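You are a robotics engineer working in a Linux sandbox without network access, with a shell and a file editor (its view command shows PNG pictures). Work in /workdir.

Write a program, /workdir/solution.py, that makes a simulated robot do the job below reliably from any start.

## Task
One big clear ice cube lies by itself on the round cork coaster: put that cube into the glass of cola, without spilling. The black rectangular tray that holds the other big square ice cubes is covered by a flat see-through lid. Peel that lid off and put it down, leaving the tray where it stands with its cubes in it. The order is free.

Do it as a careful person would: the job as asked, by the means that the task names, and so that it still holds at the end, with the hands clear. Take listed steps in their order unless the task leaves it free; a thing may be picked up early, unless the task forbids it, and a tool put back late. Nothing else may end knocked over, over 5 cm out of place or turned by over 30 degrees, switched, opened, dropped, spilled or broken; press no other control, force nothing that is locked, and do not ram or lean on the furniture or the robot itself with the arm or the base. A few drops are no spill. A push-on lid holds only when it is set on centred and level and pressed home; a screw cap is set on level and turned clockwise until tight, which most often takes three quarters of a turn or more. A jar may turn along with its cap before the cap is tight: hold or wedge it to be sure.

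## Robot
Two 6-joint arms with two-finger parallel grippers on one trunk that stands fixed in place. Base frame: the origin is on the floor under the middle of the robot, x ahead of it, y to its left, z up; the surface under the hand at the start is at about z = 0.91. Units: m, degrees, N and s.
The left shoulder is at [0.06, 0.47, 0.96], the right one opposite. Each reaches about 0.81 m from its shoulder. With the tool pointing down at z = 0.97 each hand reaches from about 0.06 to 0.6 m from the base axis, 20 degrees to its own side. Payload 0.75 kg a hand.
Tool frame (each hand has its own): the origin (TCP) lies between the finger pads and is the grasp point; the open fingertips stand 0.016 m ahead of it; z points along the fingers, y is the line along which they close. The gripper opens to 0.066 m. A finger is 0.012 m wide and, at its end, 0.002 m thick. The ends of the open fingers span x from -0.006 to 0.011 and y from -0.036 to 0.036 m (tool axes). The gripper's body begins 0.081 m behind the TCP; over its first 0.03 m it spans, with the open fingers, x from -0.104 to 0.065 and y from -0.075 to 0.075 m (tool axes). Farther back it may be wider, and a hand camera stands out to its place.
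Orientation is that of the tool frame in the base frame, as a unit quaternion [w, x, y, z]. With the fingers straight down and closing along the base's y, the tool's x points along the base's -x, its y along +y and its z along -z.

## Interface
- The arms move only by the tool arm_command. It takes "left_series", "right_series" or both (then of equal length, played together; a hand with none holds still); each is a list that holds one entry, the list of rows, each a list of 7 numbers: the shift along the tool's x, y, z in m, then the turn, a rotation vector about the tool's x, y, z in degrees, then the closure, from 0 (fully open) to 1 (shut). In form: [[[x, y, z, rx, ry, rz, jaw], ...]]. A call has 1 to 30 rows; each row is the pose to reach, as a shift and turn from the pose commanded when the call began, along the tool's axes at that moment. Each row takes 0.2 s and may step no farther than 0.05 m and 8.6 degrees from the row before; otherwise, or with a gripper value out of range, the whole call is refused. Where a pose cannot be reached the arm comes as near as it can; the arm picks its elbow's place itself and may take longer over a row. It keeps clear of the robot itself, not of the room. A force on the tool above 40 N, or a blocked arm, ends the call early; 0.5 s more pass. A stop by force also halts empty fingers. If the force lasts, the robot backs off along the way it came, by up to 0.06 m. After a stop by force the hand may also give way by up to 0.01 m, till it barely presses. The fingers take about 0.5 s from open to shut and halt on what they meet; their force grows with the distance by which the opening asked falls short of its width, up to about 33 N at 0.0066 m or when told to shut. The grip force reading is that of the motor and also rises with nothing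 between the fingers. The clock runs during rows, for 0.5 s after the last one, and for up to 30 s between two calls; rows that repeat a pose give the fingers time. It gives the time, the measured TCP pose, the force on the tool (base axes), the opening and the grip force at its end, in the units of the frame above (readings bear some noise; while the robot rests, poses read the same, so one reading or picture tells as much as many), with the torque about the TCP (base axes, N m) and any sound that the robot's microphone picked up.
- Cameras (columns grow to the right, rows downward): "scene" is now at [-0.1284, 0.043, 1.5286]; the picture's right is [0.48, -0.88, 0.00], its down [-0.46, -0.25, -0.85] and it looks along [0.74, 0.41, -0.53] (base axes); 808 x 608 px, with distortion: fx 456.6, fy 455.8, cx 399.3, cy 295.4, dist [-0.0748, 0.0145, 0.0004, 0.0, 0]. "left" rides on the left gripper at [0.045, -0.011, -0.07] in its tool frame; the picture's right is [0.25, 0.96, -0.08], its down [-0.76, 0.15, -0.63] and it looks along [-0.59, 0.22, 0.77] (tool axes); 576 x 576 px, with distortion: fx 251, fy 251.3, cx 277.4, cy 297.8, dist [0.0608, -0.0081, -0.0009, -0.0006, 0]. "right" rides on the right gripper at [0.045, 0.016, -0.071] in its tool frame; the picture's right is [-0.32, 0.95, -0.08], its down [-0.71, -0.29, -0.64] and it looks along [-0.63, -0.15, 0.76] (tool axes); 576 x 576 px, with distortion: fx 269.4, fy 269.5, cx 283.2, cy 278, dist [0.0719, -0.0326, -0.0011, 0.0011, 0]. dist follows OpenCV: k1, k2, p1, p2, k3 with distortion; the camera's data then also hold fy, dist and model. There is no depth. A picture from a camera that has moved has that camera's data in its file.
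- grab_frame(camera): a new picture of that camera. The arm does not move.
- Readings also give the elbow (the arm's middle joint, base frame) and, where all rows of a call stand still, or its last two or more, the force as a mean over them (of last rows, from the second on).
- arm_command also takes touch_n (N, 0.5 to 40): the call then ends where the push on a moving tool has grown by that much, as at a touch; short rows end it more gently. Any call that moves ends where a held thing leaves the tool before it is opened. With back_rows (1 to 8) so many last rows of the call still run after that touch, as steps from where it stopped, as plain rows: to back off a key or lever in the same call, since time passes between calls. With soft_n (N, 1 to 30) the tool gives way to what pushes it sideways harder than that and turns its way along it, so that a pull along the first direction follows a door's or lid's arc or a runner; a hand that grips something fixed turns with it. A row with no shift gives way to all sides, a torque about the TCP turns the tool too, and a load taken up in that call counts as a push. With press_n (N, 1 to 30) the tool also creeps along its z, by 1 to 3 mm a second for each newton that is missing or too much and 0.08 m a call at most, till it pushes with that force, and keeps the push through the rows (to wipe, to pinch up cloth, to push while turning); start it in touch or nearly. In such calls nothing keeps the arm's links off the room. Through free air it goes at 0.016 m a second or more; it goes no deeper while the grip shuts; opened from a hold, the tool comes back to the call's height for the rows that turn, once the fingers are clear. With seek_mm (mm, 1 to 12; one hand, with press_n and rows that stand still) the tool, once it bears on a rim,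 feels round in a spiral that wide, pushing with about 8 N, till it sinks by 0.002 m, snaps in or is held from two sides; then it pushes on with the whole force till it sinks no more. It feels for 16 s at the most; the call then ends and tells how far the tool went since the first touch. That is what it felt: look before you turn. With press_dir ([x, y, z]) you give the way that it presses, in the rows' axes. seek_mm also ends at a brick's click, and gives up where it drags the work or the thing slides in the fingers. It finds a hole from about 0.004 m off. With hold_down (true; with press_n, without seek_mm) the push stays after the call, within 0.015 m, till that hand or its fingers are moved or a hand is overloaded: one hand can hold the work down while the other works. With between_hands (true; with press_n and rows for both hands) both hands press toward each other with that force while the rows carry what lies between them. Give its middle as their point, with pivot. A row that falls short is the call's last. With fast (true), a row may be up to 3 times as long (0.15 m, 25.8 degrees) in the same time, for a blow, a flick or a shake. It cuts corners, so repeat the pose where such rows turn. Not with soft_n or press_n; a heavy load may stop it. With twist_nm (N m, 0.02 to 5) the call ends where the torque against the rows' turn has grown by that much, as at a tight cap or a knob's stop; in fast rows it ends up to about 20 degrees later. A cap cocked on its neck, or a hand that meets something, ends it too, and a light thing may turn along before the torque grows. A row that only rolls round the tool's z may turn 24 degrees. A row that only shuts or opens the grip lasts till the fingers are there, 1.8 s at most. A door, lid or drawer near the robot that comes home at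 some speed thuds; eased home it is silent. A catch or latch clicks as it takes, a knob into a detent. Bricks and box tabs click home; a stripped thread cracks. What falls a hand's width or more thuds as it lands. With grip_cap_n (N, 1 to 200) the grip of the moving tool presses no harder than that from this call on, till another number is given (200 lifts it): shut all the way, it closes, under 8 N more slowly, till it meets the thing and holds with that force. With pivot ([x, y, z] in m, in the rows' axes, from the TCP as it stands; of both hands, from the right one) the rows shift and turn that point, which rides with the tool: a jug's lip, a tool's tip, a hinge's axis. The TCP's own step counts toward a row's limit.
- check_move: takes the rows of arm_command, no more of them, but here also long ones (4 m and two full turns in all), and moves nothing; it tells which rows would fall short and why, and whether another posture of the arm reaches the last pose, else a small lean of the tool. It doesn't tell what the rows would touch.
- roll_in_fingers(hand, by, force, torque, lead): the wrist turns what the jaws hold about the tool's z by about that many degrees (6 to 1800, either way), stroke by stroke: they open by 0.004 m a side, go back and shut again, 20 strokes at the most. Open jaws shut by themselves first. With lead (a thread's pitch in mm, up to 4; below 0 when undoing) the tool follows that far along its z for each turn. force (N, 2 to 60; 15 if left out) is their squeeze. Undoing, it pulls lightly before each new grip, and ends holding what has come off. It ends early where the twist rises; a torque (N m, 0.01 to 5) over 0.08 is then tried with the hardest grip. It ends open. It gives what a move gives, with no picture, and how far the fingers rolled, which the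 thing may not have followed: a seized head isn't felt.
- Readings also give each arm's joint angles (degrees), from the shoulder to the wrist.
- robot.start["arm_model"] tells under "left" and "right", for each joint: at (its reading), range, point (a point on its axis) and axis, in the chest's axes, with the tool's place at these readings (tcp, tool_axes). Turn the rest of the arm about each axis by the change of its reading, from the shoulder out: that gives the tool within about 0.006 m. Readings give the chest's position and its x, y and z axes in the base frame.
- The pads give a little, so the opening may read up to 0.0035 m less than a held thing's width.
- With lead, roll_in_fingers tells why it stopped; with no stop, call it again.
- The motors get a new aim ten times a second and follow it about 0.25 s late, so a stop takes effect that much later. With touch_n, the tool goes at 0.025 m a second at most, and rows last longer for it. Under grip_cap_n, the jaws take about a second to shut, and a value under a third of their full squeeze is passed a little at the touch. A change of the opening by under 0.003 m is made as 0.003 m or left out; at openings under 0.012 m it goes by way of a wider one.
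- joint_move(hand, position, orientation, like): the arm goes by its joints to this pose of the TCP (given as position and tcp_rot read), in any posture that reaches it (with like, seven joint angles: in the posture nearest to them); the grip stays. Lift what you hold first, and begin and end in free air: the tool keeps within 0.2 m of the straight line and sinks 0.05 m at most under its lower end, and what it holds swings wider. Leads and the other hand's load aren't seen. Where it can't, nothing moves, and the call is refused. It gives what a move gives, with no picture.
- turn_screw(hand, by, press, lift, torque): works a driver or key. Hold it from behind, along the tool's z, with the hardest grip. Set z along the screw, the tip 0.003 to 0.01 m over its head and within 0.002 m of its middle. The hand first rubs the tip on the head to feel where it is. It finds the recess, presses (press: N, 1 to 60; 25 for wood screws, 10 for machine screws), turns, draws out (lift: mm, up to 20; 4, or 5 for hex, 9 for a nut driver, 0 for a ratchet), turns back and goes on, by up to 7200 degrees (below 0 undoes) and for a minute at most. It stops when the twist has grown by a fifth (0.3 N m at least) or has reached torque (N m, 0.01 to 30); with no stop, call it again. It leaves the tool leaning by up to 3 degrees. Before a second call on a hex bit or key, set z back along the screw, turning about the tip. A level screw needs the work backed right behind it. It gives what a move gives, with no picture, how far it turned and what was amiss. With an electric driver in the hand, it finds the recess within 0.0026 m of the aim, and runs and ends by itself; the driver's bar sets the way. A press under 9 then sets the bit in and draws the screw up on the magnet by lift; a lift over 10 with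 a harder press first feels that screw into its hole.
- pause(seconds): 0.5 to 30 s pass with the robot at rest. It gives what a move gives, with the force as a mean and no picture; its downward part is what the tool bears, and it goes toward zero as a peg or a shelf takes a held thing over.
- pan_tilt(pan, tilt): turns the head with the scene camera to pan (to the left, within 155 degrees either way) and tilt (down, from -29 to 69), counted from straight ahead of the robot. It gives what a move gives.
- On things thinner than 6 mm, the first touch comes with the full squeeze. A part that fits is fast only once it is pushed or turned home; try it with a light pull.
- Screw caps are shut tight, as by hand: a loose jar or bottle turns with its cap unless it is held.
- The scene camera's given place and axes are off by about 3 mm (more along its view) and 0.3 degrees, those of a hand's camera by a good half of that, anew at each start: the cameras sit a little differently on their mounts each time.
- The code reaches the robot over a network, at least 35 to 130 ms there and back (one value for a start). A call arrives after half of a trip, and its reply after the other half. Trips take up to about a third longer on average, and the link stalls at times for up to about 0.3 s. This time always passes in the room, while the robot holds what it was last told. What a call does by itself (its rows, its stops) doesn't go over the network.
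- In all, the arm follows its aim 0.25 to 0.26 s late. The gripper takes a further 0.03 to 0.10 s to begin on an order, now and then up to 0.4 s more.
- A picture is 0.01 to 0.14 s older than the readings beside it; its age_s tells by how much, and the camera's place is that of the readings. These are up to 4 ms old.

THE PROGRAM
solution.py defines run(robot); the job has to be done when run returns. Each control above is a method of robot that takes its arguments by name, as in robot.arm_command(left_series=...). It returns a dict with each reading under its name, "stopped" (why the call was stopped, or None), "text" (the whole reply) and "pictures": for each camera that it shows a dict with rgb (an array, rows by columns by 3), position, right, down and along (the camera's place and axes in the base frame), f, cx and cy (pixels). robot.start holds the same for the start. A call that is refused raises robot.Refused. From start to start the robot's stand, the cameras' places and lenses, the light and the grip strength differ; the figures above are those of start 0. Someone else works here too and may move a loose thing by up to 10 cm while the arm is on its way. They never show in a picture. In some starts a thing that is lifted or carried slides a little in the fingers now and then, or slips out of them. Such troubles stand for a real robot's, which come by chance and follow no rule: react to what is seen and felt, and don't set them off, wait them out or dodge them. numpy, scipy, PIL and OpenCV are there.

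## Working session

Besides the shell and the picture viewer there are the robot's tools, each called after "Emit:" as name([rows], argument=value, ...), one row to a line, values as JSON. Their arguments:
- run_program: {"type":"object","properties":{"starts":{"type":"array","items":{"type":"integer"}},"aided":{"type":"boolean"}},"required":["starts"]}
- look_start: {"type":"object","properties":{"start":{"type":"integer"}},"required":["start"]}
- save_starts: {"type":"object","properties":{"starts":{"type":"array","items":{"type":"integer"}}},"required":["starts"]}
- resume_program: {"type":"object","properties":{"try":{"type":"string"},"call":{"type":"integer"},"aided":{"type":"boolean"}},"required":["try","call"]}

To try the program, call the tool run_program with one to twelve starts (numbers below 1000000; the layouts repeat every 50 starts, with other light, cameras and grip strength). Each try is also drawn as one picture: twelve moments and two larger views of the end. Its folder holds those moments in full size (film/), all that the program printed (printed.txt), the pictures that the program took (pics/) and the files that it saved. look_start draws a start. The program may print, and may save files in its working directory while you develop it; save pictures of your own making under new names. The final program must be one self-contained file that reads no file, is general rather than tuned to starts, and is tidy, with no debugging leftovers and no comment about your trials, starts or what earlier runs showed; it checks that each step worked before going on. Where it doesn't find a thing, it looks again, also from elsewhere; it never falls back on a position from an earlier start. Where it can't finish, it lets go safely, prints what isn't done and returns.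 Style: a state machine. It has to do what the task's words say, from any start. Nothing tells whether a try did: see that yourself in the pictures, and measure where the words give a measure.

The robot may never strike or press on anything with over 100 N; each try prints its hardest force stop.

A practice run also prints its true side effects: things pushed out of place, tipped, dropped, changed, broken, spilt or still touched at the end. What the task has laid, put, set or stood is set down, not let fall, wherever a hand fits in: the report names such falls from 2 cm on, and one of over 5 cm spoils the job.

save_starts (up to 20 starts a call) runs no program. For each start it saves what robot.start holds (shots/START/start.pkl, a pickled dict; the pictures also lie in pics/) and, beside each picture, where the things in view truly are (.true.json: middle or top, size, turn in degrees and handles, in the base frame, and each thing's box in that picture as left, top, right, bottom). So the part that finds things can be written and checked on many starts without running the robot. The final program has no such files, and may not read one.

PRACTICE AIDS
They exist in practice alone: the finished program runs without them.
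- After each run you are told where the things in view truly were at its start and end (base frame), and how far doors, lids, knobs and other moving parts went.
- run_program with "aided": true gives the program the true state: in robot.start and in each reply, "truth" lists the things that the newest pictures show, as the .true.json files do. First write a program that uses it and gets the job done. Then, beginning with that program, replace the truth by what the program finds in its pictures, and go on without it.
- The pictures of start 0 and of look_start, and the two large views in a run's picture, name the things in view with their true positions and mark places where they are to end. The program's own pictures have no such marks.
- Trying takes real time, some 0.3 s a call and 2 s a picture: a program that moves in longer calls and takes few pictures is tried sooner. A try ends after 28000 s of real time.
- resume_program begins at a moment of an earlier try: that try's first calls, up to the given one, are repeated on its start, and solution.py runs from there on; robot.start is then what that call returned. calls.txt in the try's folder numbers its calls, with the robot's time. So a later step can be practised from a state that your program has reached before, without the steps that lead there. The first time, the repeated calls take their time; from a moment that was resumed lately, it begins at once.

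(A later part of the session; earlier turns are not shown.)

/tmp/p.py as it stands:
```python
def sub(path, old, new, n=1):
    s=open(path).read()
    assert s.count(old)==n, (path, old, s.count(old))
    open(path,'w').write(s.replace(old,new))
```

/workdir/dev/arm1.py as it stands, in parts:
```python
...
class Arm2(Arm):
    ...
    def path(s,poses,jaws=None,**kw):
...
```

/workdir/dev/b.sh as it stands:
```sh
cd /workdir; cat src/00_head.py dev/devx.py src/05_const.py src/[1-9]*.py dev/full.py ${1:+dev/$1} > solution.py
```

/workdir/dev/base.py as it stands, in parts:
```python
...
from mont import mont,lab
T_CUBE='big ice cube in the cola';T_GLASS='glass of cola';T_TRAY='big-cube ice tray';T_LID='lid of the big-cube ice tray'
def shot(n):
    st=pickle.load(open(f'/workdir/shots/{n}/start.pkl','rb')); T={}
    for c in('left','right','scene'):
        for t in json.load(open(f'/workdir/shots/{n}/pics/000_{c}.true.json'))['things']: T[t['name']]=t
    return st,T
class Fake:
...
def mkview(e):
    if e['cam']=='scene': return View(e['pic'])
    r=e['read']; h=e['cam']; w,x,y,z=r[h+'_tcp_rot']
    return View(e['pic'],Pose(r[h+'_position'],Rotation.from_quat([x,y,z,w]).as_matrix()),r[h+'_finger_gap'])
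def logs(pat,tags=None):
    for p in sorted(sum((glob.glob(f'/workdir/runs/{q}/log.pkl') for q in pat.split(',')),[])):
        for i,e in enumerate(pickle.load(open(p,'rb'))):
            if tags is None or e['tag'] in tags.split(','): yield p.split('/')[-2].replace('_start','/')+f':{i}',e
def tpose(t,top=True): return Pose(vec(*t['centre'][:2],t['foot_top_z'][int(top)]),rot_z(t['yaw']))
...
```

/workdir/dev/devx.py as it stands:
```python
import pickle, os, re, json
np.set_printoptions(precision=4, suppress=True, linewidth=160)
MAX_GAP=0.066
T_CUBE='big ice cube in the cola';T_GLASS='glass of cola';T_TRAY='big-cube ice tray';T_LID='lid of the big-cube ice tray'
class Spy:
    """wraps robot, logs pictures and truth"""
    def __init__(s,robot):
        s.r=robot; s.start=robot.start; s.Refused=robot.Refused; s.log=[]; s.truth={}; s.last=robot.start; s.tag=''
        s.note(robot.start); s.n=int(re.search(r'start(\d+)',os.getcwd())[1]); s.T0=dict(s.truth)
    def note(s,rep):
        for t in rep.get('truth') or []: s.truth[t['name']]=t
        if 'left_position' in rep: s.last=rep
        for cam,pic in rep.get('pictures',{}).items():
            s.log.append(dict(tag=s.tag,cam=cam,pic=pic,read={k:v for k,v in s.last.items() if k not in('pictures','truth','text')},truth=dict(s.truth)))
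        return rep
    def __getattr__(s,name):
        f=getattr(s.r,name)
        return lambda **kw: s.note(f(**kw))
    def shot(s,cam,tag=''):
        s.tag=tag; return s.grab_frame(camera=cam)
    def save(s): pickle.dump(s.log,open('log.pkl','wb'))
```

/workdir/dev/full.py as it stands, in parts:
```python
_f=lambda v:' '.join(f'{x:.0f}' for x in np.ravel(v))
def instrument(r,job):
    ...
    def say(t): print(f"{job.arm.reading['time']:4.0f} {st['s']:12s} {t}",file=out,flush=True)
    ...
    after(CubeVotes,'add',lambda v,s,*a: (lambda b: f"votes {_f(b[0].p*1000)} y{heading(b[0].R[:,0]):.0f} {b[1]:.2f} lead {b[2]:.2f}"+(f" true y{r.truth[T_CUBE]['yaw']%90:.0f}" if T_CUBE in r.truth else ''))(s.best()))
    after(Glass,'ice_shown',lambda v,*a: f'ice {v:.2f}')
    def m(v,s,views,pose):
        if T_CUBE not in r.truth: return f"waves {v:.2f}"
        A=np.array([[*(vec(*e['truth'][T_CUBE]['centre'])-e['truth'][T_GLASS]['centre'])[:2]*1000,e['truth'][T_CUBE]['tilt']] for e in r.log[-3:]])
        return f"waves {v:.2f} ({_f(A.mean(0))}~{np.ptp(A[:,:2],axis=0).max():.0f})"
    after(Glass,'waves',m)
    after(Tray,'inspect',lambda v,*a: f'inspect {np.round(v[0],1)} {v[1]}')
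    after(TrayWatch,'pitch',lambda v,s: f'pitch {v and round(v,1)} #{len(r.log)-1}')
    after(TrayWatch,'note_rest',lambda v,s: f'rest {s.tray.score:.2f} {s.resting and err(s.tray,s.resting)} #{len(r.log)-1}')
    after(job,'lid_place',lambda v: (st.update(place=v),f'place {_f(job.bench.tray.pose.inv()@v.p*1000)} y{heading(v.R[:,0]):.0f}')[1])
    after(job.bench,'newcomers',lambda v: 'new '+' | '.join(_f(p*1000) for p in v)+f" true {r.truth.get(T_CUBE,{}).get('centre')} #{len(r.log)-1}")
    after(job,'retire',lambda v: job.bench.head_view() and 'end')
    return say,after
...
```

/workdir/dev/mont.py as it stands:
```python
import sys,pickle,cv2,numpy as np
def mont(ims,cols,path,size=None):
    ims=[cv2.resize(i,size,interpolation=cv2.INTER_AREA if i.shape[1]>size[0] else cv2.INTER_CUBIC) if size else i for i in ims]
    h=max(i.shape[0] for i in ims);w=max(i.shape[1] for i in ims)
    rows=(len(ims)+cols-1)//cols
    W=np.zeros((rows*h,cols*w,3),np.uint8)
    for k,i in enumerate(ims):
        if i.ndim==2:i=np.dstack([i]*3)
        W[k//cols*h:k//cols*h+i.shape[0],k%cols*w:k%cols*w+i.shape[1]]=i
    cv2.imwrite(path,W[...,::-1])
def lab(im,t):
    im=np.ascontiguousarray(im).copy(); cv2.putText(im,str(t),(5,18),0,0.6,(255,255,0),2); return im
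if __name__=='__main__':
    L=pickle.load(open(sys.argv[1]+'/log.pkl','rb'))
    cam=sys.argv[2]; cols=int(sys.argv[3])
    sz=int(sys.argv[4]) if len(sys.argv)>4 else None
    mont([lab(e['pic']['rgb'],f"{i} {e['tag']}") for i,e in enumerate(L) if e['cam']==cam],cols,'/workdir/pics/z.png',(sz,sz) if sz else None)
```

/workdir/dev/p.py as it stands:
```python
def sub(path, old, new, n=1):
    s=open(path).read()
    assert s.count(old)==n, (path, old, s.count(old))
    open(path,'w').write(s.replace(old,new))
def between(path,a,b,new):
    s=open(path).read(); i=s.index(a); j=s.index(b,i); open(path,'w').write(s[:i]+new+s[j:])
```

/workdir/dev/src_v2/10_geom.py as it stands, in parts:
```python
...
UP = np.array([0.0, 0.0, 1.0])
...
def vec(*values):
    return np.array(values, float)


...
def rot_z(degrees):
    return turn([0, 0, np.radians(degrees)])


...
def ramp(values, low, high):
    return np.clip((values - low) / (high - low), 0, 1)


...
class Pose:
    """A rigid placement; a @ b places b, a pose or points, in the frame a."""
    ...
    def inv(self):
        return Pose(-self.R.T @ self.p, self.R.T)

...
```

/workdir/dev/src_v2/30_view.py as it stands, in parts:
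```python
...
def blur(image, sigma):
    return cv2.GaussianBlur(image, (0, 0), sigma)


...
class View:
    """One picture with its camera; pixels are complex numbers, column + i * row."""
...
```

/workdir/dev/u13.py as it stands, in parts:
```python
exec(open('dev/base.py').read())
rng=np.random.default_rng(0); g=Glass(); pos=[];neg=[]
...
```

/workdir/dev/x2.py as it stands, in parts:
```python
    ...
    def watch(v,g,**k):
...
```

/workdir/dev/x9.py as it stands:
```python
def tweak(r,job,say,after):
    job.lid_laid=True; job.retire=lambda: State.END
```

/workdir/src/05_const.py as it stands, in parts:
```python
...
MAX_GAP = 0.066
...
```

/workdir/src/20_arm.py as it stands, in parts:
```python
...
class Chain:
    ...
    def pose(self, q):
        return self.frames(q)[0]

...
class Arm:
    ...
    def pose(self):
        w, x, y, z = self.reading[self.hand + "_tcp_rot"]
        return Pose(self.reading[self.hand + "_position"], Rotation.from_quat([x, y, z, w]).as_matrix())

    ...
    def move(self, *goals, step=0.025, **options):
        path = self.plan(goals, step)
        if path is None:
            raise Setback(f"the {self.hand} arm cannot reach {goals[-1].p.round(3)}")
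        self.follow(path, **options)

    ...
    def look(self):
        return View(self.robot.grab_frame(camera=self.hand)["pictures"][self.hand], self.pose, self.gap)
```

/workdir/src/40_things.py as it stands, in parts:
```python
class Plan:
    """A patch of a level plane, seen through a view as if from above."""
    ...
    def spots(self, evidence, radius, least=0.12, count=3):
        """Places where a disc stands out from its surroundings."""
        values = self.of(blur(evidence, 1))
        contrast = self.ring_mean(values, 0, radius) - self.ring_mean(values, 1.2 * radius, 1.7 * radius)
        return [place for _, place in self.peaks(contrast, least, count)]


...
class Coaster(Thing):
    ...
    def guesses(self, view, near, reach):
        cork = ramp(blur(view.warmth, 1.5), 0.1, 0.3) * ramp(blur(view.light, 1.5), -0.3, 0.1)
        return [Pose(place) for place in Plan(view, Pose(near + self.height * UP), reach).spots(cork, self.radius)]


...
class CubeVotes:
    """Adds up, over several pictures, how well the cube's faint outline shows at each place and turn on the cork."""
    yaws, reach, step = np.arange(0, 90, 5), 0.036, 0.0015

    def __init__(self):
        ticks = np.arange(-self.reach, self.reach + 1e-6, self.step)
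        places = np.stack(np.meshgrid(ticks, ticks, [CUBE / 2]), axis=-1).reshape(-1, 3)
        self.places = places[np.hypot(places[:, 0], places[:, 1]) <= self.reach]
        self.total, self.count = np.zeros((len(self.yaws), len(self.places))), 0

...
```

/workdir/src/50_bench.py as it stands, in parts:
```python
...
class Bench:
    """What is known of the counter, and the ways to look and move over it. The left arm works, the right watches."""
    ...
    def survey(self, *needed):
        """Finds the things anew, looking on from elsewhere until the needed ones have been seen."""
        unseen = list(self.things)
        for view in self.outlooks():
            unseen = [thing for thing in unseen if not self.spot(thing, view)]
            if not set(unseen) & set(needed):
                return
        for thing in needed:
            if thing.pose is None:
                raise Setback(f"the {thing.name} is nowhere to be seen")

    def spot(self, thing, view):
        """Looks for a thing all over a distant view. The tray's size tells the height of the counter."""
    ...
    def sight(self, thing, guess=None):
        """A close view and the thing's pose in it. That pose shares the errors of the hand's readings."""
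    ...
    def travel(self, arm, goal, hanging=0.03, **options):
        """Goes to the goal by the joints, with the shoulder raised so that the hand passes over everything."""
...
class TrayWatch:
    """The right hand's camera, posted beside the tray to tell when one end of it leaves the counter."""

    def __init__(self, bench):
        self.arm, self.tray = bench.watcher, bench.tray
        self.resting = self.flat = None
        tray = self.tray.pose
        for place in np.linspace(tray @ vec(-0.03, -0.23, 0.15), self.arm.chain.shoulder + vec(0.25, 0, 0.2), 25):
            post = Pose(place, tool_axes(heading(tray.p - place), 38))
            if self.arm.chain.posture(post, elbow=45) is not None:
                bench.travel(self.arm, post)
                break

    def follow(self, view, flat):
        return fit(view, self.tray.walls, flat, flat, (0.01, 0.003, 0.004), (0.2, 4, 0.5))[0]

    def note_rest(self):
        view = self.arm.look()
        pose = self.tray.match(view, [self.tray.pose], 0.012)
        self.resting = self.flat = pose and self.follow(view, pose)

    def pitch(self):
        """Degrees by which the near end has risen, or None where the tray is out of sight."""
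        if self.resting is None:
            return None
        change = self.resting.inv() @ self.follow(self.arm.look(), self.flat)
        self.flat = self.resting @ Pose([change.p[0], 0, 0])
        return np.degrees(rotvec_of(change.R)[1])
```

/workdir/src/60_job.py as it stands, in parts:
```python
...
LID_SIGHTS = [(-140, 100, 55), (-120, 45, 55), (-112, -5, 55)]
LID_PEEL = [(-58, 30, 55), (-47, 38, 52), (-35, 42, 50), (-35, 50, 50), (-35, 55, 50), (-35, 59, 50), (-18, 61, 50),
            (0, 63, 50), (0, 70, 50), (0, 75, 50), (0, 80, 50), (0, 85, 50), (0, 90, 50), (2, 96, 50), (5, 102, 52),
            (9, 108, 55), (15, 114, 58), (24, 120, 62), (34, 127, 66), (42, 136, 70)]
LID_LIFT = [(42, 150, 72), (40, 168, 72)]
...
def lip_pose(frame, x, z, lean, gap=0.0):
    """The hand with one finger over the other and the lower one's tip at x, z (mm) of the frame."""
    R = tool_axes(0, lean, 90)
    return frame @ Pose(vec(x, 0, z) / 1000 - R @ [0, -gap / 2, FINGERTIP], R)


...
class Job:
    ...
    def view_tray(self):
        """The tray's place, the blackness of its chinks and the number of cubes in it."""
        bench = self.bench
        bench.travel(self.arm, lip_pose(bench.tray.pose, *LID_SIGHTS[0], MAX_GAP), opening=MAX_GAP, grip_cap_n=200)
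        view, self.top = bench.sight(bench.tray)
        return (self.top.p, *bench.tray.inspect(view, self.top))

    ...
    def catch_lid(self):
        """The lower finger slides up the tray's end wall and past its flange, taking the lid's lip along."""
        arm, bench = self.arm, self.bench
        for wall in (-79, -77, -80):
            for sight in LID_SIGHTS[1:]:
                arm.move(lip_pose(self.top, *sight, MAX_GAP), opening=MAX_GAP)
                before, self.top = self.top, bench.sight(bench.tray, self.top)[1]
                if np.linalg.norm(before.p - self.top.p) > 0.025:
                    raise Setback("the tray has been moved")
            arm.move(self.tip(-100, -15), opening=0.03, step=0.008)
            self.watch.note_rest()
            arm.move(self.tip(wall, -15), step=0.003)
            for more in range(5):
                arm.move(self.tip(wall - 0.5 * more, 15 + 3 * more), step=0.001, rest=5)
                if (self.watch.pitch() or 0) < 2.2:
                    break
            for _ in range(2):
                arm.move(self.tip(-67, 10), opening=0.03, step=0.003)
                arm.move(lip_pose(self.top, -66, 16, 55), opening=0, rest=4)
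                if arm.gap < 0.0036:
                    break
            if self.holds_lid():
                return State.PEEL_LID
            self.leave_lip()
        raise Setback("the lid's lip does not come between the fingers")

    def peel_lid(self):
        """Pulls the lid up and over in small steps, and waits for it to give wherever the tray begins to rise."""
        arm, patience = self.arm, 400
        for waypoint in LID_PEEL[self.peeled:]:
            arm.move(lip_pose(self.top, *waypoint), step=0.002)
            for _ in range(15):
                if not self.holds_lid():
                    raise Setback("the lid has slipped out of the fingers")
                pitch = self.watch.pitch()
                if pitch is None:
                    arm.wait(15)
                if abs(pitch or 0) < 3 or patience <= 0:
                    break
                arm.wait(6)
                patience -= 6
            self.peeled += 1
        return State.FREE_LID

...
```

View /workdir/pics/z.png

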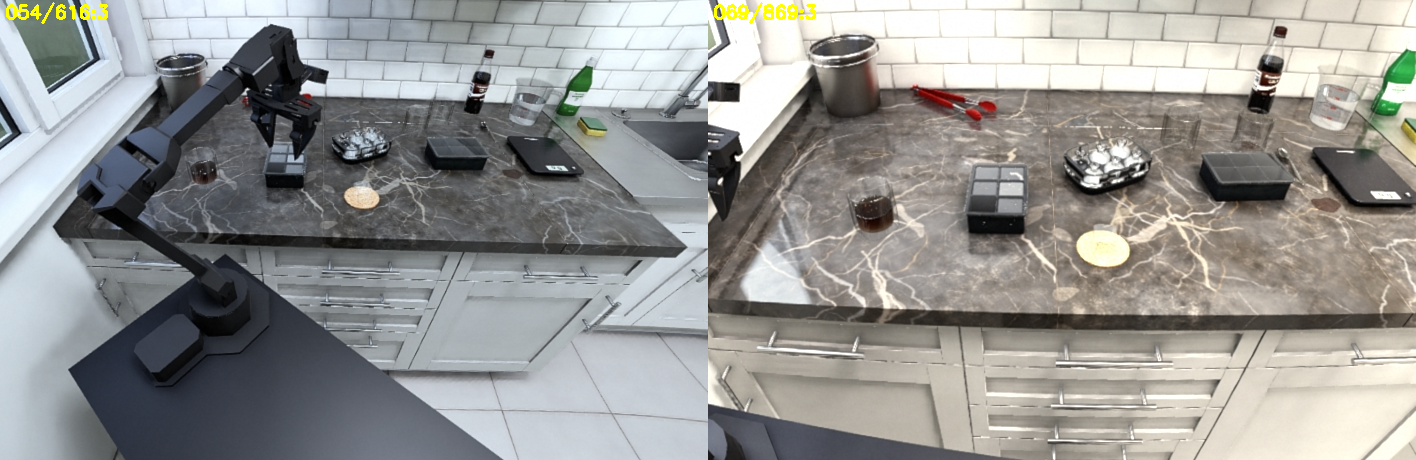

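```bash
cd /workdir && python3 - <<'E'
import sys; sys.path.insert(0,'dev')
from p import *
T='src/40_things.py'; B='src/50_bench.py'
sub(T,'''        cork = ramp(blur(view.warmth, 1.5), 0.1, 0.3) * ramp(blur(view.light, 1.5), -0.3, 0.1)
        return [Pose(place) for place in Plan(view, Pose(near + self.height * UP), reach).spots(cork, self.radius)]
''','''        """Looks for warm discs, and for plain bright ones, since overexposed cork has no colour."""
        cork = ramp(blur(view.warmth, 1.5), 0.1, 0.3) * ramp(blur(view.light, 1.5), -0.3, 0.1)
        glare = ramp(view.rgb[..., 0], 220, 250)
        plan = Plan(view, Pose(near + self.height * UP), reach)
        return [Pose(place) for evidence in (cork, glare) for place in plan.spots(evidence, self.radius)]
''')
sub(B,"            if not set(unseen) & set(needed):\n","            if all(thing.pose and thing not in needed for thing in unseen):\n")
sub(B,'"""Finds the things anew, looking on from elsewhere until the needed ones have been seen."""','"""Looks from one place after another until all things are known and the needed ones are seen anew."""')
E
python3 - <<'E'
import sys; sys.argv=['x']
exec(open('dev/base.py').read())
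def test(n,st,v,T):
    b=Bench(Fake(st)); ok=[b.spot(t,v) for t in b.things]
    if not all(ok) or 'coaster' in T and np.linalg.norm(b.coaster.pose.p-tpose(T['coaster']).p)>.02 or '869' in str(n): print(n,ok,[round(t.score,2) for t in b.things],b.coaster.radius)
for n in range(0,38,2):
    st,T=shot(n); test(n,st,View(st['pictures']['scene']),T)
for n,e in logs('069*'):
    if n.endswith(':3'): test(n,st,mkview(e),e['truth'])
for p in sorted(glob.glob('runs/0[3-6]*/log.pkl')):
    L=pickle.load(open(p,'rb')); first={}
    for e in L:
        for k,t in e['truth'].items(): first.setdefault(k,t)
    for k,t in L[-1]['truth'].items():
        if k in(T_CUBE,T_LID,'big ice cube') or 'centre' not in t: continue
        d=np.linalg.norm(np.subtract(t['centre'],first[k]['centre']))
        if d>.025: print(p.split('/')[1],k,round(d,3))
E
```

```text
6 [True, False, True] [0.63, 0.35, 1.02] 0.05028650807711855
12 [True, False, True] [0.62, 0.51, 1.02] 0.04811125338425718
14 [True, False, True] [0.65, 0.5, 1.04] 0.04926870617318857
16 [True, False, True] [0.58, 0.31, 1.01] 0.04795767233650583
22 [True, False, True] [0.65, 0.47, 1.02] 0.04688043825091634
26 [True, False, True] [0.59, 0.52, 0.99] 0.050589175703855155
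32 [True, False, True] [0.66, 0.5, 1.08] 0.047994233920882985
069/869:3 [True, True, True] [0.66, 0.61, 0.93] 0.0491097898263446
045_start452 ice ball 0.075
045_start506 twisted glass 0.158
048_start500 glass of cola 0.04
```

```bash
cd /workdir && for d in runs/060_start731 runs/069_start833 runs/069_start820; do grep -E "take_cube|find_glass|release|back_off|choose" $d/say.txt | grep " g4" | sed -E 's/ +/ /g; s/el[0-9]+ F\S+ cube in tool//; s/\|.*//' | awk '{printf "%s (%s %s %s %s %s); ",$1,$4,$5,$6,$8,$10}'; echo; echo; done
```

```text
32 (-2 -1 15 t0 50); 34 (-2 -1 16 t3 50); 38 (5 0 23 t54 11); 40 (5 0 23 t59 6); 42 (5 0 23 t62 3); 46 (5 0 23 t62 3); 47 (5 0 23 t62 3); 

31 (-6 -6 11 t0 58); 33 (-7 -4 11 t3 58); 40 (-4 0 16 t64 0); 41 (-4 0 16 t64 0); 45 (-3 0 15 t64 1); 49 (-3 2 16 t64 0); 57 (-4 0 16 t65 0); 61 (-4 -0 17 t68 0); 65 (-4 1 18 t68 0); 72 (-3 0 21 t75 0); 76 (-3 1 21 t74 0); 81 (-3 1 21 t74 0); 88 (-2 1 21 t75 0); 90 (-3 1 21 t75 0); 94 (-3 0 21 t75 0); 94 (-3 0 21 t75 0); 

36 (-4 7 2 t2 55); 38 (-5 7 1 t1 55); 43 (4 -1 12 t58 1); 44 (4 -1 13 t59 0); 46 (4 -2 12 t60 0); 50 (4 -2 13 t59 0); 50 (4 -2 13 t59 0); 
```

```bash
cd /workdir && grep -n "glare\|all(thing.pose" src/*.py && ls runs | tail -2 && python3 - <<'E'
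import sys; sys.path.insert(0,'dev')
from p import *
open('dev/x12.py','w').write('''def tweak(r,job,say,after):
    rng=np.random.default_rng(r.n); b=job.bench; sv=b.survey; todo=set(b.things)
    def f(*need):
        sv(*need)
        for t in need:
            if t in todo:
                todo.remove(t); a=rng.uniform(0,7); d=rng.uniform(.06,.1)*vec(np.cos(a),np.sin(a),0)
                if t is b.coaster and d@(t.pose.p-job.arm.chain.shoulder)>0: d=-d
                y=rng.uniform(-25,25); t.pose=Pose(t.pose.p+d,t.pose.R@rot_z(y)); say(f'!!! belief {t.name} {_f(d*1000)} y{y:.0f}')
    b.survey=f
''')
E
sh dev/b.sh x12.py && python3 -c "import solution"
```

```text
src/40_things.py:89:        glare = ramp(view.rgb[..., 0], 220, 250)
src/40_things.py:91:        return [Pose(place) for evidence in (cork, glare) for place in plan.spots(evidence, self.radius)]
src/50_bench.py:59:            if all(thing.pose and thing not in needed for thing in unseen):
069_start870
069_start871
```

Emit:
run_program(starts=[900,903,909,916,923], aided=true)

```text
start 900: the program ran to its end; ended at 304 s after 161 calls; force stops 0; side effects: none; picture: runs/070_start900/film.png
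truly, at the start (base frame, m): big ice cube in the cola middle [0.426, 0.105, 0.937], turned -68.0 degrees; glass of cola middle [0.463, 0.526, 0.956], turned -66.0 degrees; big-cube ice tray middle [0.514, 0.311, 0.936], turned 7.0 degrees; lid of the big-cube ice tray middle [0.514, 0.311, 0.961], turned 7.0 degrees; coaster middle [0.426, 0.105, 0.913], turned -68.0 degrees; kitchen scale tare button middle [0.66, -0.563, 0.929], slid to -0.0 (shut 0.0, open 0.002)
truly, at the end (base frame, m): glass of cola middle [0.463, 0.526, 0.956], turned -66.0 degrees; big-cube ice tray middle [0.511, 0.306, 0.936], turned 6.0 degrees; floor of the far left cell of the big-cube ice tra middle [0.457, 0.326, 0.912], slid to -0.0 (shut 0.0, open 0.03); big ice cube middle [0.508, 0.331, 0.936], turned 6.0 degrees; big ice cube middle [0.463, 0.276, 0.936], turned 6.0 degrees; lid of the big-cube ice tray middle [0.41, 0.714, 0.913], turned 36.0 degrees; big ice cube middle [0.513, 0.28, 0.936], turned 6.0 degrees; big ice cube middle [0.561, 0.337, 0.936], turned 5.0 degrees; big ice cube middle [0.564, 0.286, 0.936], turned 6.0 degrees; left unit drawer middle [0.445, 0.627, 0.78], slid to 0.0 (shut 0.0, open 0.475)
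truly, parts that move: kitchen scale tare button slides from 0 (shut) to 2 (open) mm: -0 at the start, -0 to -0 on the way, -0 at the end; left unit drawer slides from 0 (shut) to 475 (open) mm: 0 at the start, 0 to 0 on the way, 0 at the end; top drawer unit drawer slides from 0 (shut) to 475 (open) mm: 0 at the start, 0 to 0 on the way, 0 at the end; second drawer unit drawer slides from 0 (shut) to 475 (open) mm: 0 at the start, 0 to 0 on the way, 0 at the end; ice bucket handle turns from 93 (shut) to -93 (open) degrees: 93 at the start, 93 to 93 on the way, 93 at the end; window handle turns from 0 (shut) to 90 (open) degrees: 0 at the start, 0 to 0 on the way, 0 at the end; floor of the far left cell of the big-cube ice tra slides from 0 (shut) to 30 (open) mm: -0 at the start, -0 to -0 on the way, -0 at the end
FIND_GLASS: the glass of cola is not where it seemed to be
FIND_TRAY: the ice tray is not where it seemed to be

start 903: the program ran to its end; ended at 236 s after 139 calls; force stops 0; side effects: none; picture: runs/070_start903/film.png
truly, at the start (base frame, m): big ice cube in the cola middle [0.493, -0.018, 0.941], turned -84.0 degrees; glass of cola middle [0.607, 0.398, 0.961], turned -101.0 degrees; big-cube ice tray middle [0.632, 0.153, 0.94], turned -7.0 degrees; coaster middle [0.493, -0.018, 0.918], turned -84.0 degrees; lid of the big-cube ice tray middle [0.632, 0.153, 0.965], turned -7.0 degrees; lid of the spare ice tray middle [0.662, -0.374, 0.965], turned -93.0 degrees; spare ice tray middle [0.662, -0.374, 0.94], turned -93.0 degrees; kitchen scale tare button middle [0.574, -0.731, 0.934], slid to -0.0 (shut 0.0, open 0.002); right unit drawer middle [0.514, -0.58, 0.785], slid to 0.0 (shut 0.0, open 0.475)
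truly, at the end (base frame, m): glass of cola middle [0.606, 0.401, 0.961], turned -96.0 degrees; big-cube ice tray middle [0.626, 0.144, 0.94], turned -11.0 degrees; lid of the spare ice tray middle [0.662, -0.374, 0.965], turned -93.0 degrees
truly, parts that move: kitchen scale tare button slides from 0 (shut) to 2 (open) mm: -0 at the start, -0 to -0 on the way, -0 at the end; right unit drawer slides from 0 (shut) to 475 (open) mm: 0 at the start, 0 to 0 on the way, 0 at the end; top drawer unit drawer slides from 0 (shut) to 475 (open) mm: 0 at the start, 0 to 0 on the way, 0 at the end; second drawer unit drawer slides from 0 (shut) to 475 (open) mm: 0 at the start, 0 to 0 on the way, 0 at the end; left unit drawer slides from 0 (shut) to 475 (open) mm: 0 at the start, 0 to 0 on the way, 0 at the end; ice bucket handle turns from 93 (shut) to -93 (open) degrees: 93 at the start, 93 to 93 on the way, 93 at the end; window handle turns from 0 (shut) to 90 (open) degrees: 0 at the start, 0 to 0 on the way, 0 at the end; floor of the far left cell of the big-cube ice tra slides from 0 (shut) to 30 (open) mm: -0 at the start, -0 to -0 on the way, -0 at the end
FIND_GLASS: the glass of cola is not where it seemed to be
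FIND_TRAY: the ice tray is not where it seemed to be

start 909: the program ran to its end; ended at 218 s after 131 calls; force stops 0; side effects: none; picture: runs/070_start909/film.png
truly, at the start (base frame, m): big ice cube in the cola middle [0.399, -0.02, 0.933], turned -76.0 degrees; glass of cola middle [0.471, 0.366, 0.953], turned -79.0 degrees; big-cube ice tray middle [0.504, 0.173, 0.932], turned 2.0 degrees; lid of the big-cube ice tray middle [0.504, 0.173, 0.957], turned 2.0 degrees; lid of the spare ice tray middle [0.61, -0.344, 0.957], turned -84.0 degrees; spare ice tray middle [0.61, -0.344, 0.932], turned -84.0 degrees; kitchen scale tare button middle [0.576, -0.71, 0.926], slid to -0.0 (shut 0.0, open 0.002); right unit drawer middle [0.495, -0.57, 0.776], slid to 0.0 (shut 0.0, open 0.475); coaster middle [0.399, -0.02, 0.91], turned -76.0 degrees
truly, at the end (base frame, m): glass of cola middle [0.471, 0.367, 0.953], turned -79.0 degrees; big-cube ice tray middle [0.497, 0.174, 0.932], turned 2.0 degrees; lid of the big-cube ice tray middle [0.494, 0.547, 0.91], turned 10.0 degrees; floor of the far left cell of the big-cube ice tra middle [0.444, 0.197, 0.908], slid to -0.0 (shut 0.0, open 0.03); lid of the spare ice tray middle [0.61, -0.344, 0.957], turned -84.0 degrees; big ice cube middle [0.495, 0.199, 0.932], turned 2.0 degrees; spare ice tray middle [0.61, -0.344, 0.932], turned -84.0 degrees; left unit drawer middle [0.461, 0.494, 0.776], slid to 0.0 (shut 0.0, open 0.475); big ice cube middle [0.446, 0.146, 0.932], turned 2.0 degrees; big ice cube middle [0.548, 0.201, 0.932], turned 2.0 degrees; big ice cube middle [0.497, 0.148, 0.932], turned 2.0 degrees; kitchen scale tare button middle [0.576, -0.71, 0.926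], slid to -0.0 (shut 0.0, open 0.002)
truly, parts that move: kitchen scale tare button slides from 0 (shut) to 2 (open) mm: -0 at the start, -0 to -0 on the way, -0 at the end; right unit drawer slides from 0 (shut) to 475 (open) mm: 0 at the start, 0 to 0 on the way, 0 at the end; left unit drawer slides from 0 (shut) to 475 (open) mm: 0 at the start, 0 to 0 on the way, 0 at the end; top drawer unit drawer slides from 0 (shut) to 475 (open) mm: 0 at the start, 0 to 0 on the way, 0 at the end; second drawer unit drawer slides from 0 (shut) to 475 (open) mm: 0 at the start, 0 to 0 on the way, 0 at the end; wall cupboard light button slides from 0 (shut) to 2 (open) mm: -0 at the start, -0 to -0 on the way, -0 at the end; floor of the far left cell of the big-cube ice tra slides from 0 (shut) to 30 (open) mm: -0 at the start, -0 to -0 on the way, -0 at the end

start 916: the program ran to its end; ended at 282 s after 153 calls; force stops 0; side effects: none; picture: runs/070_start916/film.png
truly, at the start (base frame, m): big ice cube in the cola middle [0.509, 0.412, 0.943], turned -33.0 degrees; glass of cola middle [0.281, 0.795, 0.963], turned -49.0 degrees; big-cube ice tray middle [0.467, 0.649, 0.942], turned 38.0 degrees; coaster middle [0.509, 0.412, 0.919], turned -33.0 degrees
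truly, at the end (base frame, m): big ice cube in the cola middle [0.28, 0.8, 0.967], turned 95.0 degrees; glass of cola middle [0.281, 0.795, 0.963], turned -49.0 degrees; big-cube ice tray middle [0.456, 0.647, 0.942], turned 40.0 degrees; big ice cube middle [0.435, 0.595, 0.942], turned 40.0 degrees; floor of the far left cell of the big-cube ice tra middle [0.401, 0.634, 0.918], slid to -0.0 (shut 0.0, open 0.03); big ice cube middle [0.473, 0.627, 0.942], turned 40.0 degrees; big ice cube middle [0.44, 0.666, 0.942], turned 40.0 degrees; coaster middle [0.509, 0.412, 0.919], turned -33.0 degrees; big ice cube middle [0.512, 0.661, 0.942], turned 40.0 degrees; big ice cube middle [0.479, 0.699, 0.942], turned 40.0 degrees
truly, parts that move: top drawer unit drawer slides from 0 (shut) to 475 (open) mm: 0 at the start, 0 to 0 on the way, 0 at the end; second drawer unit drawer slides from 0 (shut) to 475 (open) mm: 0 at the start, 0 to 0 on the way, 0 at the end; left unit drawer slides from 0 (shut) to 475 (open) mm: 0 at the start, 0 to 0 on the way, 0 at the end; ice bucket handle turns from 93 (shut) to -93 (open) degrees: 93 at the start, 93 to 93 on the way, 93 at the end; window handle turns from 0 (shut) to 90 (open) degrees: 0 at the start, 0 to 0 on the way, 0 at the end; floor of the far left cell of the big-cube ice tra slides from 0 (shut) to 30 (open) mm: -0 at the start, -0 to -0 on the way, -0 at the end
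FIND_GLASS: the glass of cola is not where it seemed to be

start 923: the program ran to its end; ended at 298 s after 151 calls; force stops 0; side effects: none; picture: runs/070_start923/film.png
truly, at the start (base frame, m): big ice cube in the cola middle [0.411, -0.034, 0.929], turned -97.0 degrees; glass of cola middle [0.444, 0.373, 0.949], turned -84.0 degrees; big-cube ice tray middle [0.516, 0.159, 0.928], turned 3.0 degrees; lid of the big-cube ice tray middle [0.516, 0.159, 0.953], turned 3.0 degrees; lid of the spare ice tray middle [0.634, -0.356, 0.953], turned -83.0 degrees; coaster middle [0.411, -0.034, 0.905], turned -97.0 degrees; spare ice tray middle [0.634, -0.356, 0.928], turned -83.0 degrees
truly, at the end (base frame, m): glass of cola middle [0.444, 0.373, 0.949], turned -84.0 degrees; big-cube ice tray middle [0.506, 0.159, 0.928], turned 3.0 degrees; lid of the big-cube ice tray middle [0.469, 0.559, 0.905], turned 13.0 degrees; floor of the far left cell of the big-cube ice tra middle [0.453, 0.182, 0.904], slid to -0.0 (shut 0.0, open 0.03); lid of the spare ice tray middle [0.634, -0.356, 0.953], turned -83.0 degrees; big ice cube middle [0.504, 0.185, 0.928], turned 3.0 degrees; left unit drawer middle [0.466, 0.478, 0.772], slid to 0.0 (shut 0.0, open 0.475); spare ice tray middle [0.634, -0.356, 0.928], turned -83.0 degrees; window handle middle [0.466, 0.776, 1.419], turned to 0.0 degrees (shut 0.0, open 90.0); big ice cube middle [0.456, 0.131, 0.928], turned 3.0 degrees
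truly, parts that move: left unit drawer slides from 0 (shut) to 475 (open) mm: 0 at the start, 0 to 0 on the way, 0 at the end; window handle turns from 0 (shut) to 90 (open) degrees: 0 at the start, 0 to 0 on the way, 0 at the end; top drawer unit drawer slides from 0 (shut) to 475 (open) mm: 0 at the start, 0 to 0 on the way, 0 at the end; second drawer unit drawer slides from 0 (shut) to 475 (open) mm: 0 at the start, 0 to 0 on the way, 0 at the end; floor of the far left cell of the big-cube ice tra slides from 0 (shut) to 30 (open) mm: -0 at the start, -0 to -0 on the way, -0 at the end
Not all of the cubes are to be seen in the tray.
```

```bash
cd /workdir && python3 dev/sm.py 070
```

```text
900; spot .57,.66,.00,.57,.65,.03,.57,.59,.03,.57,.60,.03; v3; grip -4 -1 11 y2 t1 lean 4; gl .63,.62; rel -2 1 -16 F18; w.00,.00,.00,.00; ice 2.65; tr .62,.70,.61,.49; [0.7 1.2 0.7 0.8 0.5 0.5] 5; [1.4 2.2 1.4 1.4 1.4 1.4] 5; catch -0.3 g2.2; waits 11; tilt 6; place -60 400 -51 y34; end tray -4 -5 -25 y-1 t0 [-51 -1] | lid -54 413 -48 y29 t0 [-51 -45]; el 62,59,56,102,117
        6 choose       !!! belief coaster -62 -2 -0 y20
        6 choose       !!! belief glass of cola 38 82 0 y-0
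       33 find_glass   !!! DeadEnd('the glass of cola is not where it seemed to be')
       78 choose       !!! belief ice tray 55 -40 0 y0
       88 find_tray    !!! DeadEnd('the ice tray is not where it seemed to be')
903; spot .60,.63,.01,.60,.63,.03,.60,.61,.03,.60,.62,.03; v3; grip -3 6 8 y1 t0 lean 39; gl .66,.57; rel 0 -1 -14 F19; w.00,.00,.00,.00; ice 2.63; tr .60,.62,.59,.52; [0.5 1.2 0.4 0.7 0.4 0.5] 5; [1.6 2.2 1.7 1.6 1.5 1.1] 5; catch -0.5 g2.3; waits 1; tilt 5; place 0 420 -51 y-18; end tray -5 -10 -25 y-4 t0 [-50 1] | lid 23 405 -47 y-8 t0 [-50 -45]; el 49,54,47,54,53
        8 choose       !!! belief coaster 55 68 0 y4
        8 choose       !!! belief glass of cola 97 3 0 y-13
       35 find_glass   !!! DeadEnd('the glass of cola is not where it seemed to be')
       81 choose       !!! belief ice tray 93 7 0 y-2
       91 find_tray    !!! DeadEnd('the ice tray is not where it seemed to be')
909; spot .62,.59,.03,.62,.62,.06; v3; grip -0 2 8 y-2 t0 lean 20; gl .66,.63; rel 0 2 -14 F14; w.00,.00,.00,.00; ice 2.19; tr .48,.64,.56,.61; [0.5 1.1 0.7 1.  0.6 0.5] 5; [1.7 2.1 1.8 1.8 1.8 1.8] 5; catch -0.2 g2.4; waits 4; tilt 5; place 0 380 -51 y9; end tray -7 1 -25 y0 t0 [-50 0] | lid 3 374 -47 y8 t0 [-50 -45]; el 58,55,72,88,115
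        7 choose       !!! belief coaster 1 72 -0 y-5
        7 choose       !!! belief glass of cola -30 -61 0 y20
       62 choose       !!! belief ice tray -41 62 0 y9
916; spot .25!,.66,.05,.24!,.50,.37!,.66,.10,.37!,.64,.11,.23!,.50; v3; grip 1 -1 16 y0 t0 lean 4; gl .65,.64; rel -1 -3 -13 F18; w.00,.00,.00,.00; ice 3.11; tr .72,.56,.64,.51; [0.8 1.  0.7 0.5 0.4 0.2] 5; [1.7 2.2 1.8 1.8 1.8 1.8] 5; catch 0.1 g2.6; waits 9; tilt 4; place 60 420 -51 y48; end tray -10 5 -25 y2 t0 [-50 1] | lid 39 451 -48 y10 t0 [-50 -45]; el 77,78,49,112,77
        7 choose       !!! belief coaster -23 -79 -0 y14
        7 choose       !!! belief glass of cola 92 32 0 y-19
       37 find_glass   !!! DeadEnd('the glass of cola is not where it seemed to be')
       85 choose       !!! belief ice tray -75 -62 0 y9
923; spot .61,.67,.01,.61,.63,.03; v3; grip -1 -0 13 y-2 t0 lean 24; gl .67,.60; rel 1 2 -18 F20; w.00,.00,.00,.00; ice 2.56; tr .58,.68,.61,.56; [0.  1.1 0.5 0.7 0.4 0.7] 6; [1.7 2.3 1.8 1.8 1.8 1.7] 5; catch 0.1 g2.3; waits 14; tilt 6; place -20 400 -51 y11; end tray -10 1 -25 y0 t0 [-51 -1] | lid -26 402 -48 y10 t0 [-51 -45]; el 47,50,83,83,119
        8 choose       !!! belief coaster 77 57 0 y-1
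        8 choose       !!! belief glass of cola -13 95 0 y22
       70 choose       !!! belief ice tray 55 58 0 y-8
```

```bash
cd /workdir && cat > dev/u15.py <<'E'
exec(open('dev/base.py').read())
for run in sys.argv[1].split(','):
    L=list(logs(run)); st,_=shot(0); b=Bench(Fake(st)); b.spot(b.tray,mkview(L[3][1]))
    R=[e for n,e in L if e['cam']=='right' and 'lid' in e['tag']]; it=iter(R)
    class A: look=staticmethod(lambda: mkview(next(it)))
    w=TrayWatch.__new__(TrayWatch); w.arm=A; w.tray=b.tray; w.note_rest(); o=[]
    for e in R[1:]:
        p=w.pitch(); o.append(f"{e['tag'][0]}{p:.0f}/{(w.resting.inv()@w.flat.p)[0]*1000:.0f}")
    print(run,' '.join(o))
E
python3 dev/u15.py 056_start727,056_start731,056_start733
```

```text
056_start727 c4/5 c5/6 c1/5 p1/2 p1/3 p1/3 p1/3 p1/3 p3/4 p2/13 p2/33 p5/36 p5/35 p5/35 p4/35 p2/33 p1/28 p1/21 p1/16 p1/8 p-0/6 p-1/8 p-2/11 p-4/15 p-3/16 p1/26 p1/26 p1/26 f1/26 f1/26 f1/26
056_start731 c4/4 c0/2 p0/-2 p0/-2 p0/-2 p0/-2 p0/-1 p2/-0 p2/11 p3/29 p7/39 p7/39 p6/38 p5/36 p0/25 p1/20 p0/20 p0/14 p-0/6 p-1/1 p-2/3 p-3/6 p-3/7 p-4/11 p-4/12 p-3/12 p1/17 p0/17 p0/17 f0/17 f0/17 f0/17
056_start733 c0/1 p0/-2 p0/-2 p0/-2 p0/-3 p0/-3 p0/-4 p0/-4 p0/-4 p-0/-6 p-1/-10 p-2/-11 p-2/-11 p-3/-13 p-3/-13 p-4/-15 p-4/-14 p-3/-14 p-3/-14 p-4/-15 p-3/-15 p-3/-15 p-1/-14 p-1/-14 p-1/-14 p-1/-14 p-1/-14 f-1/-14 f-1/-14 f-1/-14
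```

```bash
cd /workdir && cat dev/u11.py; python3 - <<'E'
import sys; sys.path.insert(0,'dev')
from p import *
J='src/60_job.py'; B='src/50_bench.py'
sub(B,'''"""The right hand's camera, posted beside the tray to tell when one end of it leaves the counter."""''','''"""The right hand's camera, posted beside the tray to tell when it slides or one end leaves the counter."""''')
sub(B,"        self.resting = self.flat = None\n","        self.resting, self.slide = None, 0.0\n")
sub(B,"        self.resting = self.flat = pose and self.follow(view, pose)\n","        self.resting, self.slide = pose and self.follow(view, pose), 0.0\n")
sub(B,'''        change = self.resting.inv() @ self.follow(self.arm.look(), self.flat)
        self.flat = self.resting @ Pose([change.p[0], 0, 0])
''','''        change = self.resting.inv() @ self.follow(self.arm.look(), self.resting @ Pose([self.slide, 0, 0]))
        self.slide = change.p[0]
''')
sub(J,'''        """Pulls the lid up and over in small steps, and waits for it to give wherever the tray begins to rise."""''','''        """Pulls the lid up and over step by step, against any slide of the tray; waits where the tray rises."""''')
sub(J,'''            arm.move(lip_pose(self.top, *waypoint), step=0.002)
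            for _ in range(15):''','''            against = Pose([-np.clip(self.watch.slide, -0.02, 0.02), 0, 0])
            arm.move(lip_pose(self.top @ against, *waypoint), step=0.002)
            for _ in range(15):''')
sub(J,"(-35, 59, 50), (-18, 61, 50),\n            (0, 63, 50), (0, 70, 50), (0, 75, 50), (0, 80, 50), (0, 85, 50), (0, 90, 50), (2, 96, 50), (5, 102, 52),\n            (9,","(-35, 59, 50), (-24, 62, 50),\n            (-12, 65, 50), (0, 70, 50), (0, 75, 50), (0, 80, 50), (0, 85, 50), (0, 90, 50), (2, 96, 50), (5, 102, 52),\n            (9,")
sub(J,'''        bench.travel(self.arm, lip_pose(bench.tray.pose, *LID_SIGHTS[0], MAX_GAP), opening=MAX_GAP, grip_cap_n=200)
        view, self.top = bench.sight(bench.tray)
''','''        for _ in range(2):
            expected = bench.tray.pose
            bench.travel(self.arm, lip_pose(expected, *LID_SIGHTS[0], MAX_GAP), opening=MAX_GAP, grip_cap_n=200)
            view, self.top = bench.sight(bench.tray)
            if bench.tray.pose is expected:
                break
''')
sub('dev/full.py',"f'pitch {v and round(v,1)} #{len(r.log)-1}'","f'pitch {v and round(v,1)} {s.slide*1000:.0f} #{len(r.log)-1}'")
E
for s in 727 731 733; do t=$(grep catch_lid runs/056_start$s/say.txt | tail -1 | awk '{print $1}'); echo $s $t; awk -v t=$t '$2>t-1.5 && $2<t+3.5' runs/056_start$s/calls.txt | tr '\n' ';'; echo; done
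```

```text
exec(open('dev/base.py').read())
run=sys.argv[1]; t=Tray()
sc=[e for n,e in logs(run,'choose')][0]; v=mkview(sc); P=t.match(v,t.guesses(v,vec(.46,.3,.91),.6),.02); Q=P
for n,e in logs(run,'find_tray,catch_lid'):
    if e['cam']=='left': Q=t.match(mkview(e),[Q],.01)
v=mkview([e for n,e in logs(run,'catch_lid') if e['cam']=='right'][0]); W=t.match(v,[P],.012); W=fit(v,t.walls,W,W,(.01,.003,.004),(.2,4,.5))[0]
f=lambda P: f'Pose({P.p.round(5).tolist()},turn({rotvec_of(P.R).round(5).tolist()}))'
print(f'TRAY,TOP,REST={f(P)},{f(Q)},{f(W)}')
727 109
61 107.7 s arm_command;62 109.2 s arm_command;63 112.0 s arm_command;64 112.0 s grab_frame;
731 104
57 103.7 s arm_command;58 106.5 s arm_command;59 106.6 s grab_frame;
733 113
63 111.8 s arm_command;64 113.4 s arm_command;65 116.2 s arm_command;66 116.2 s grab_frame;
```

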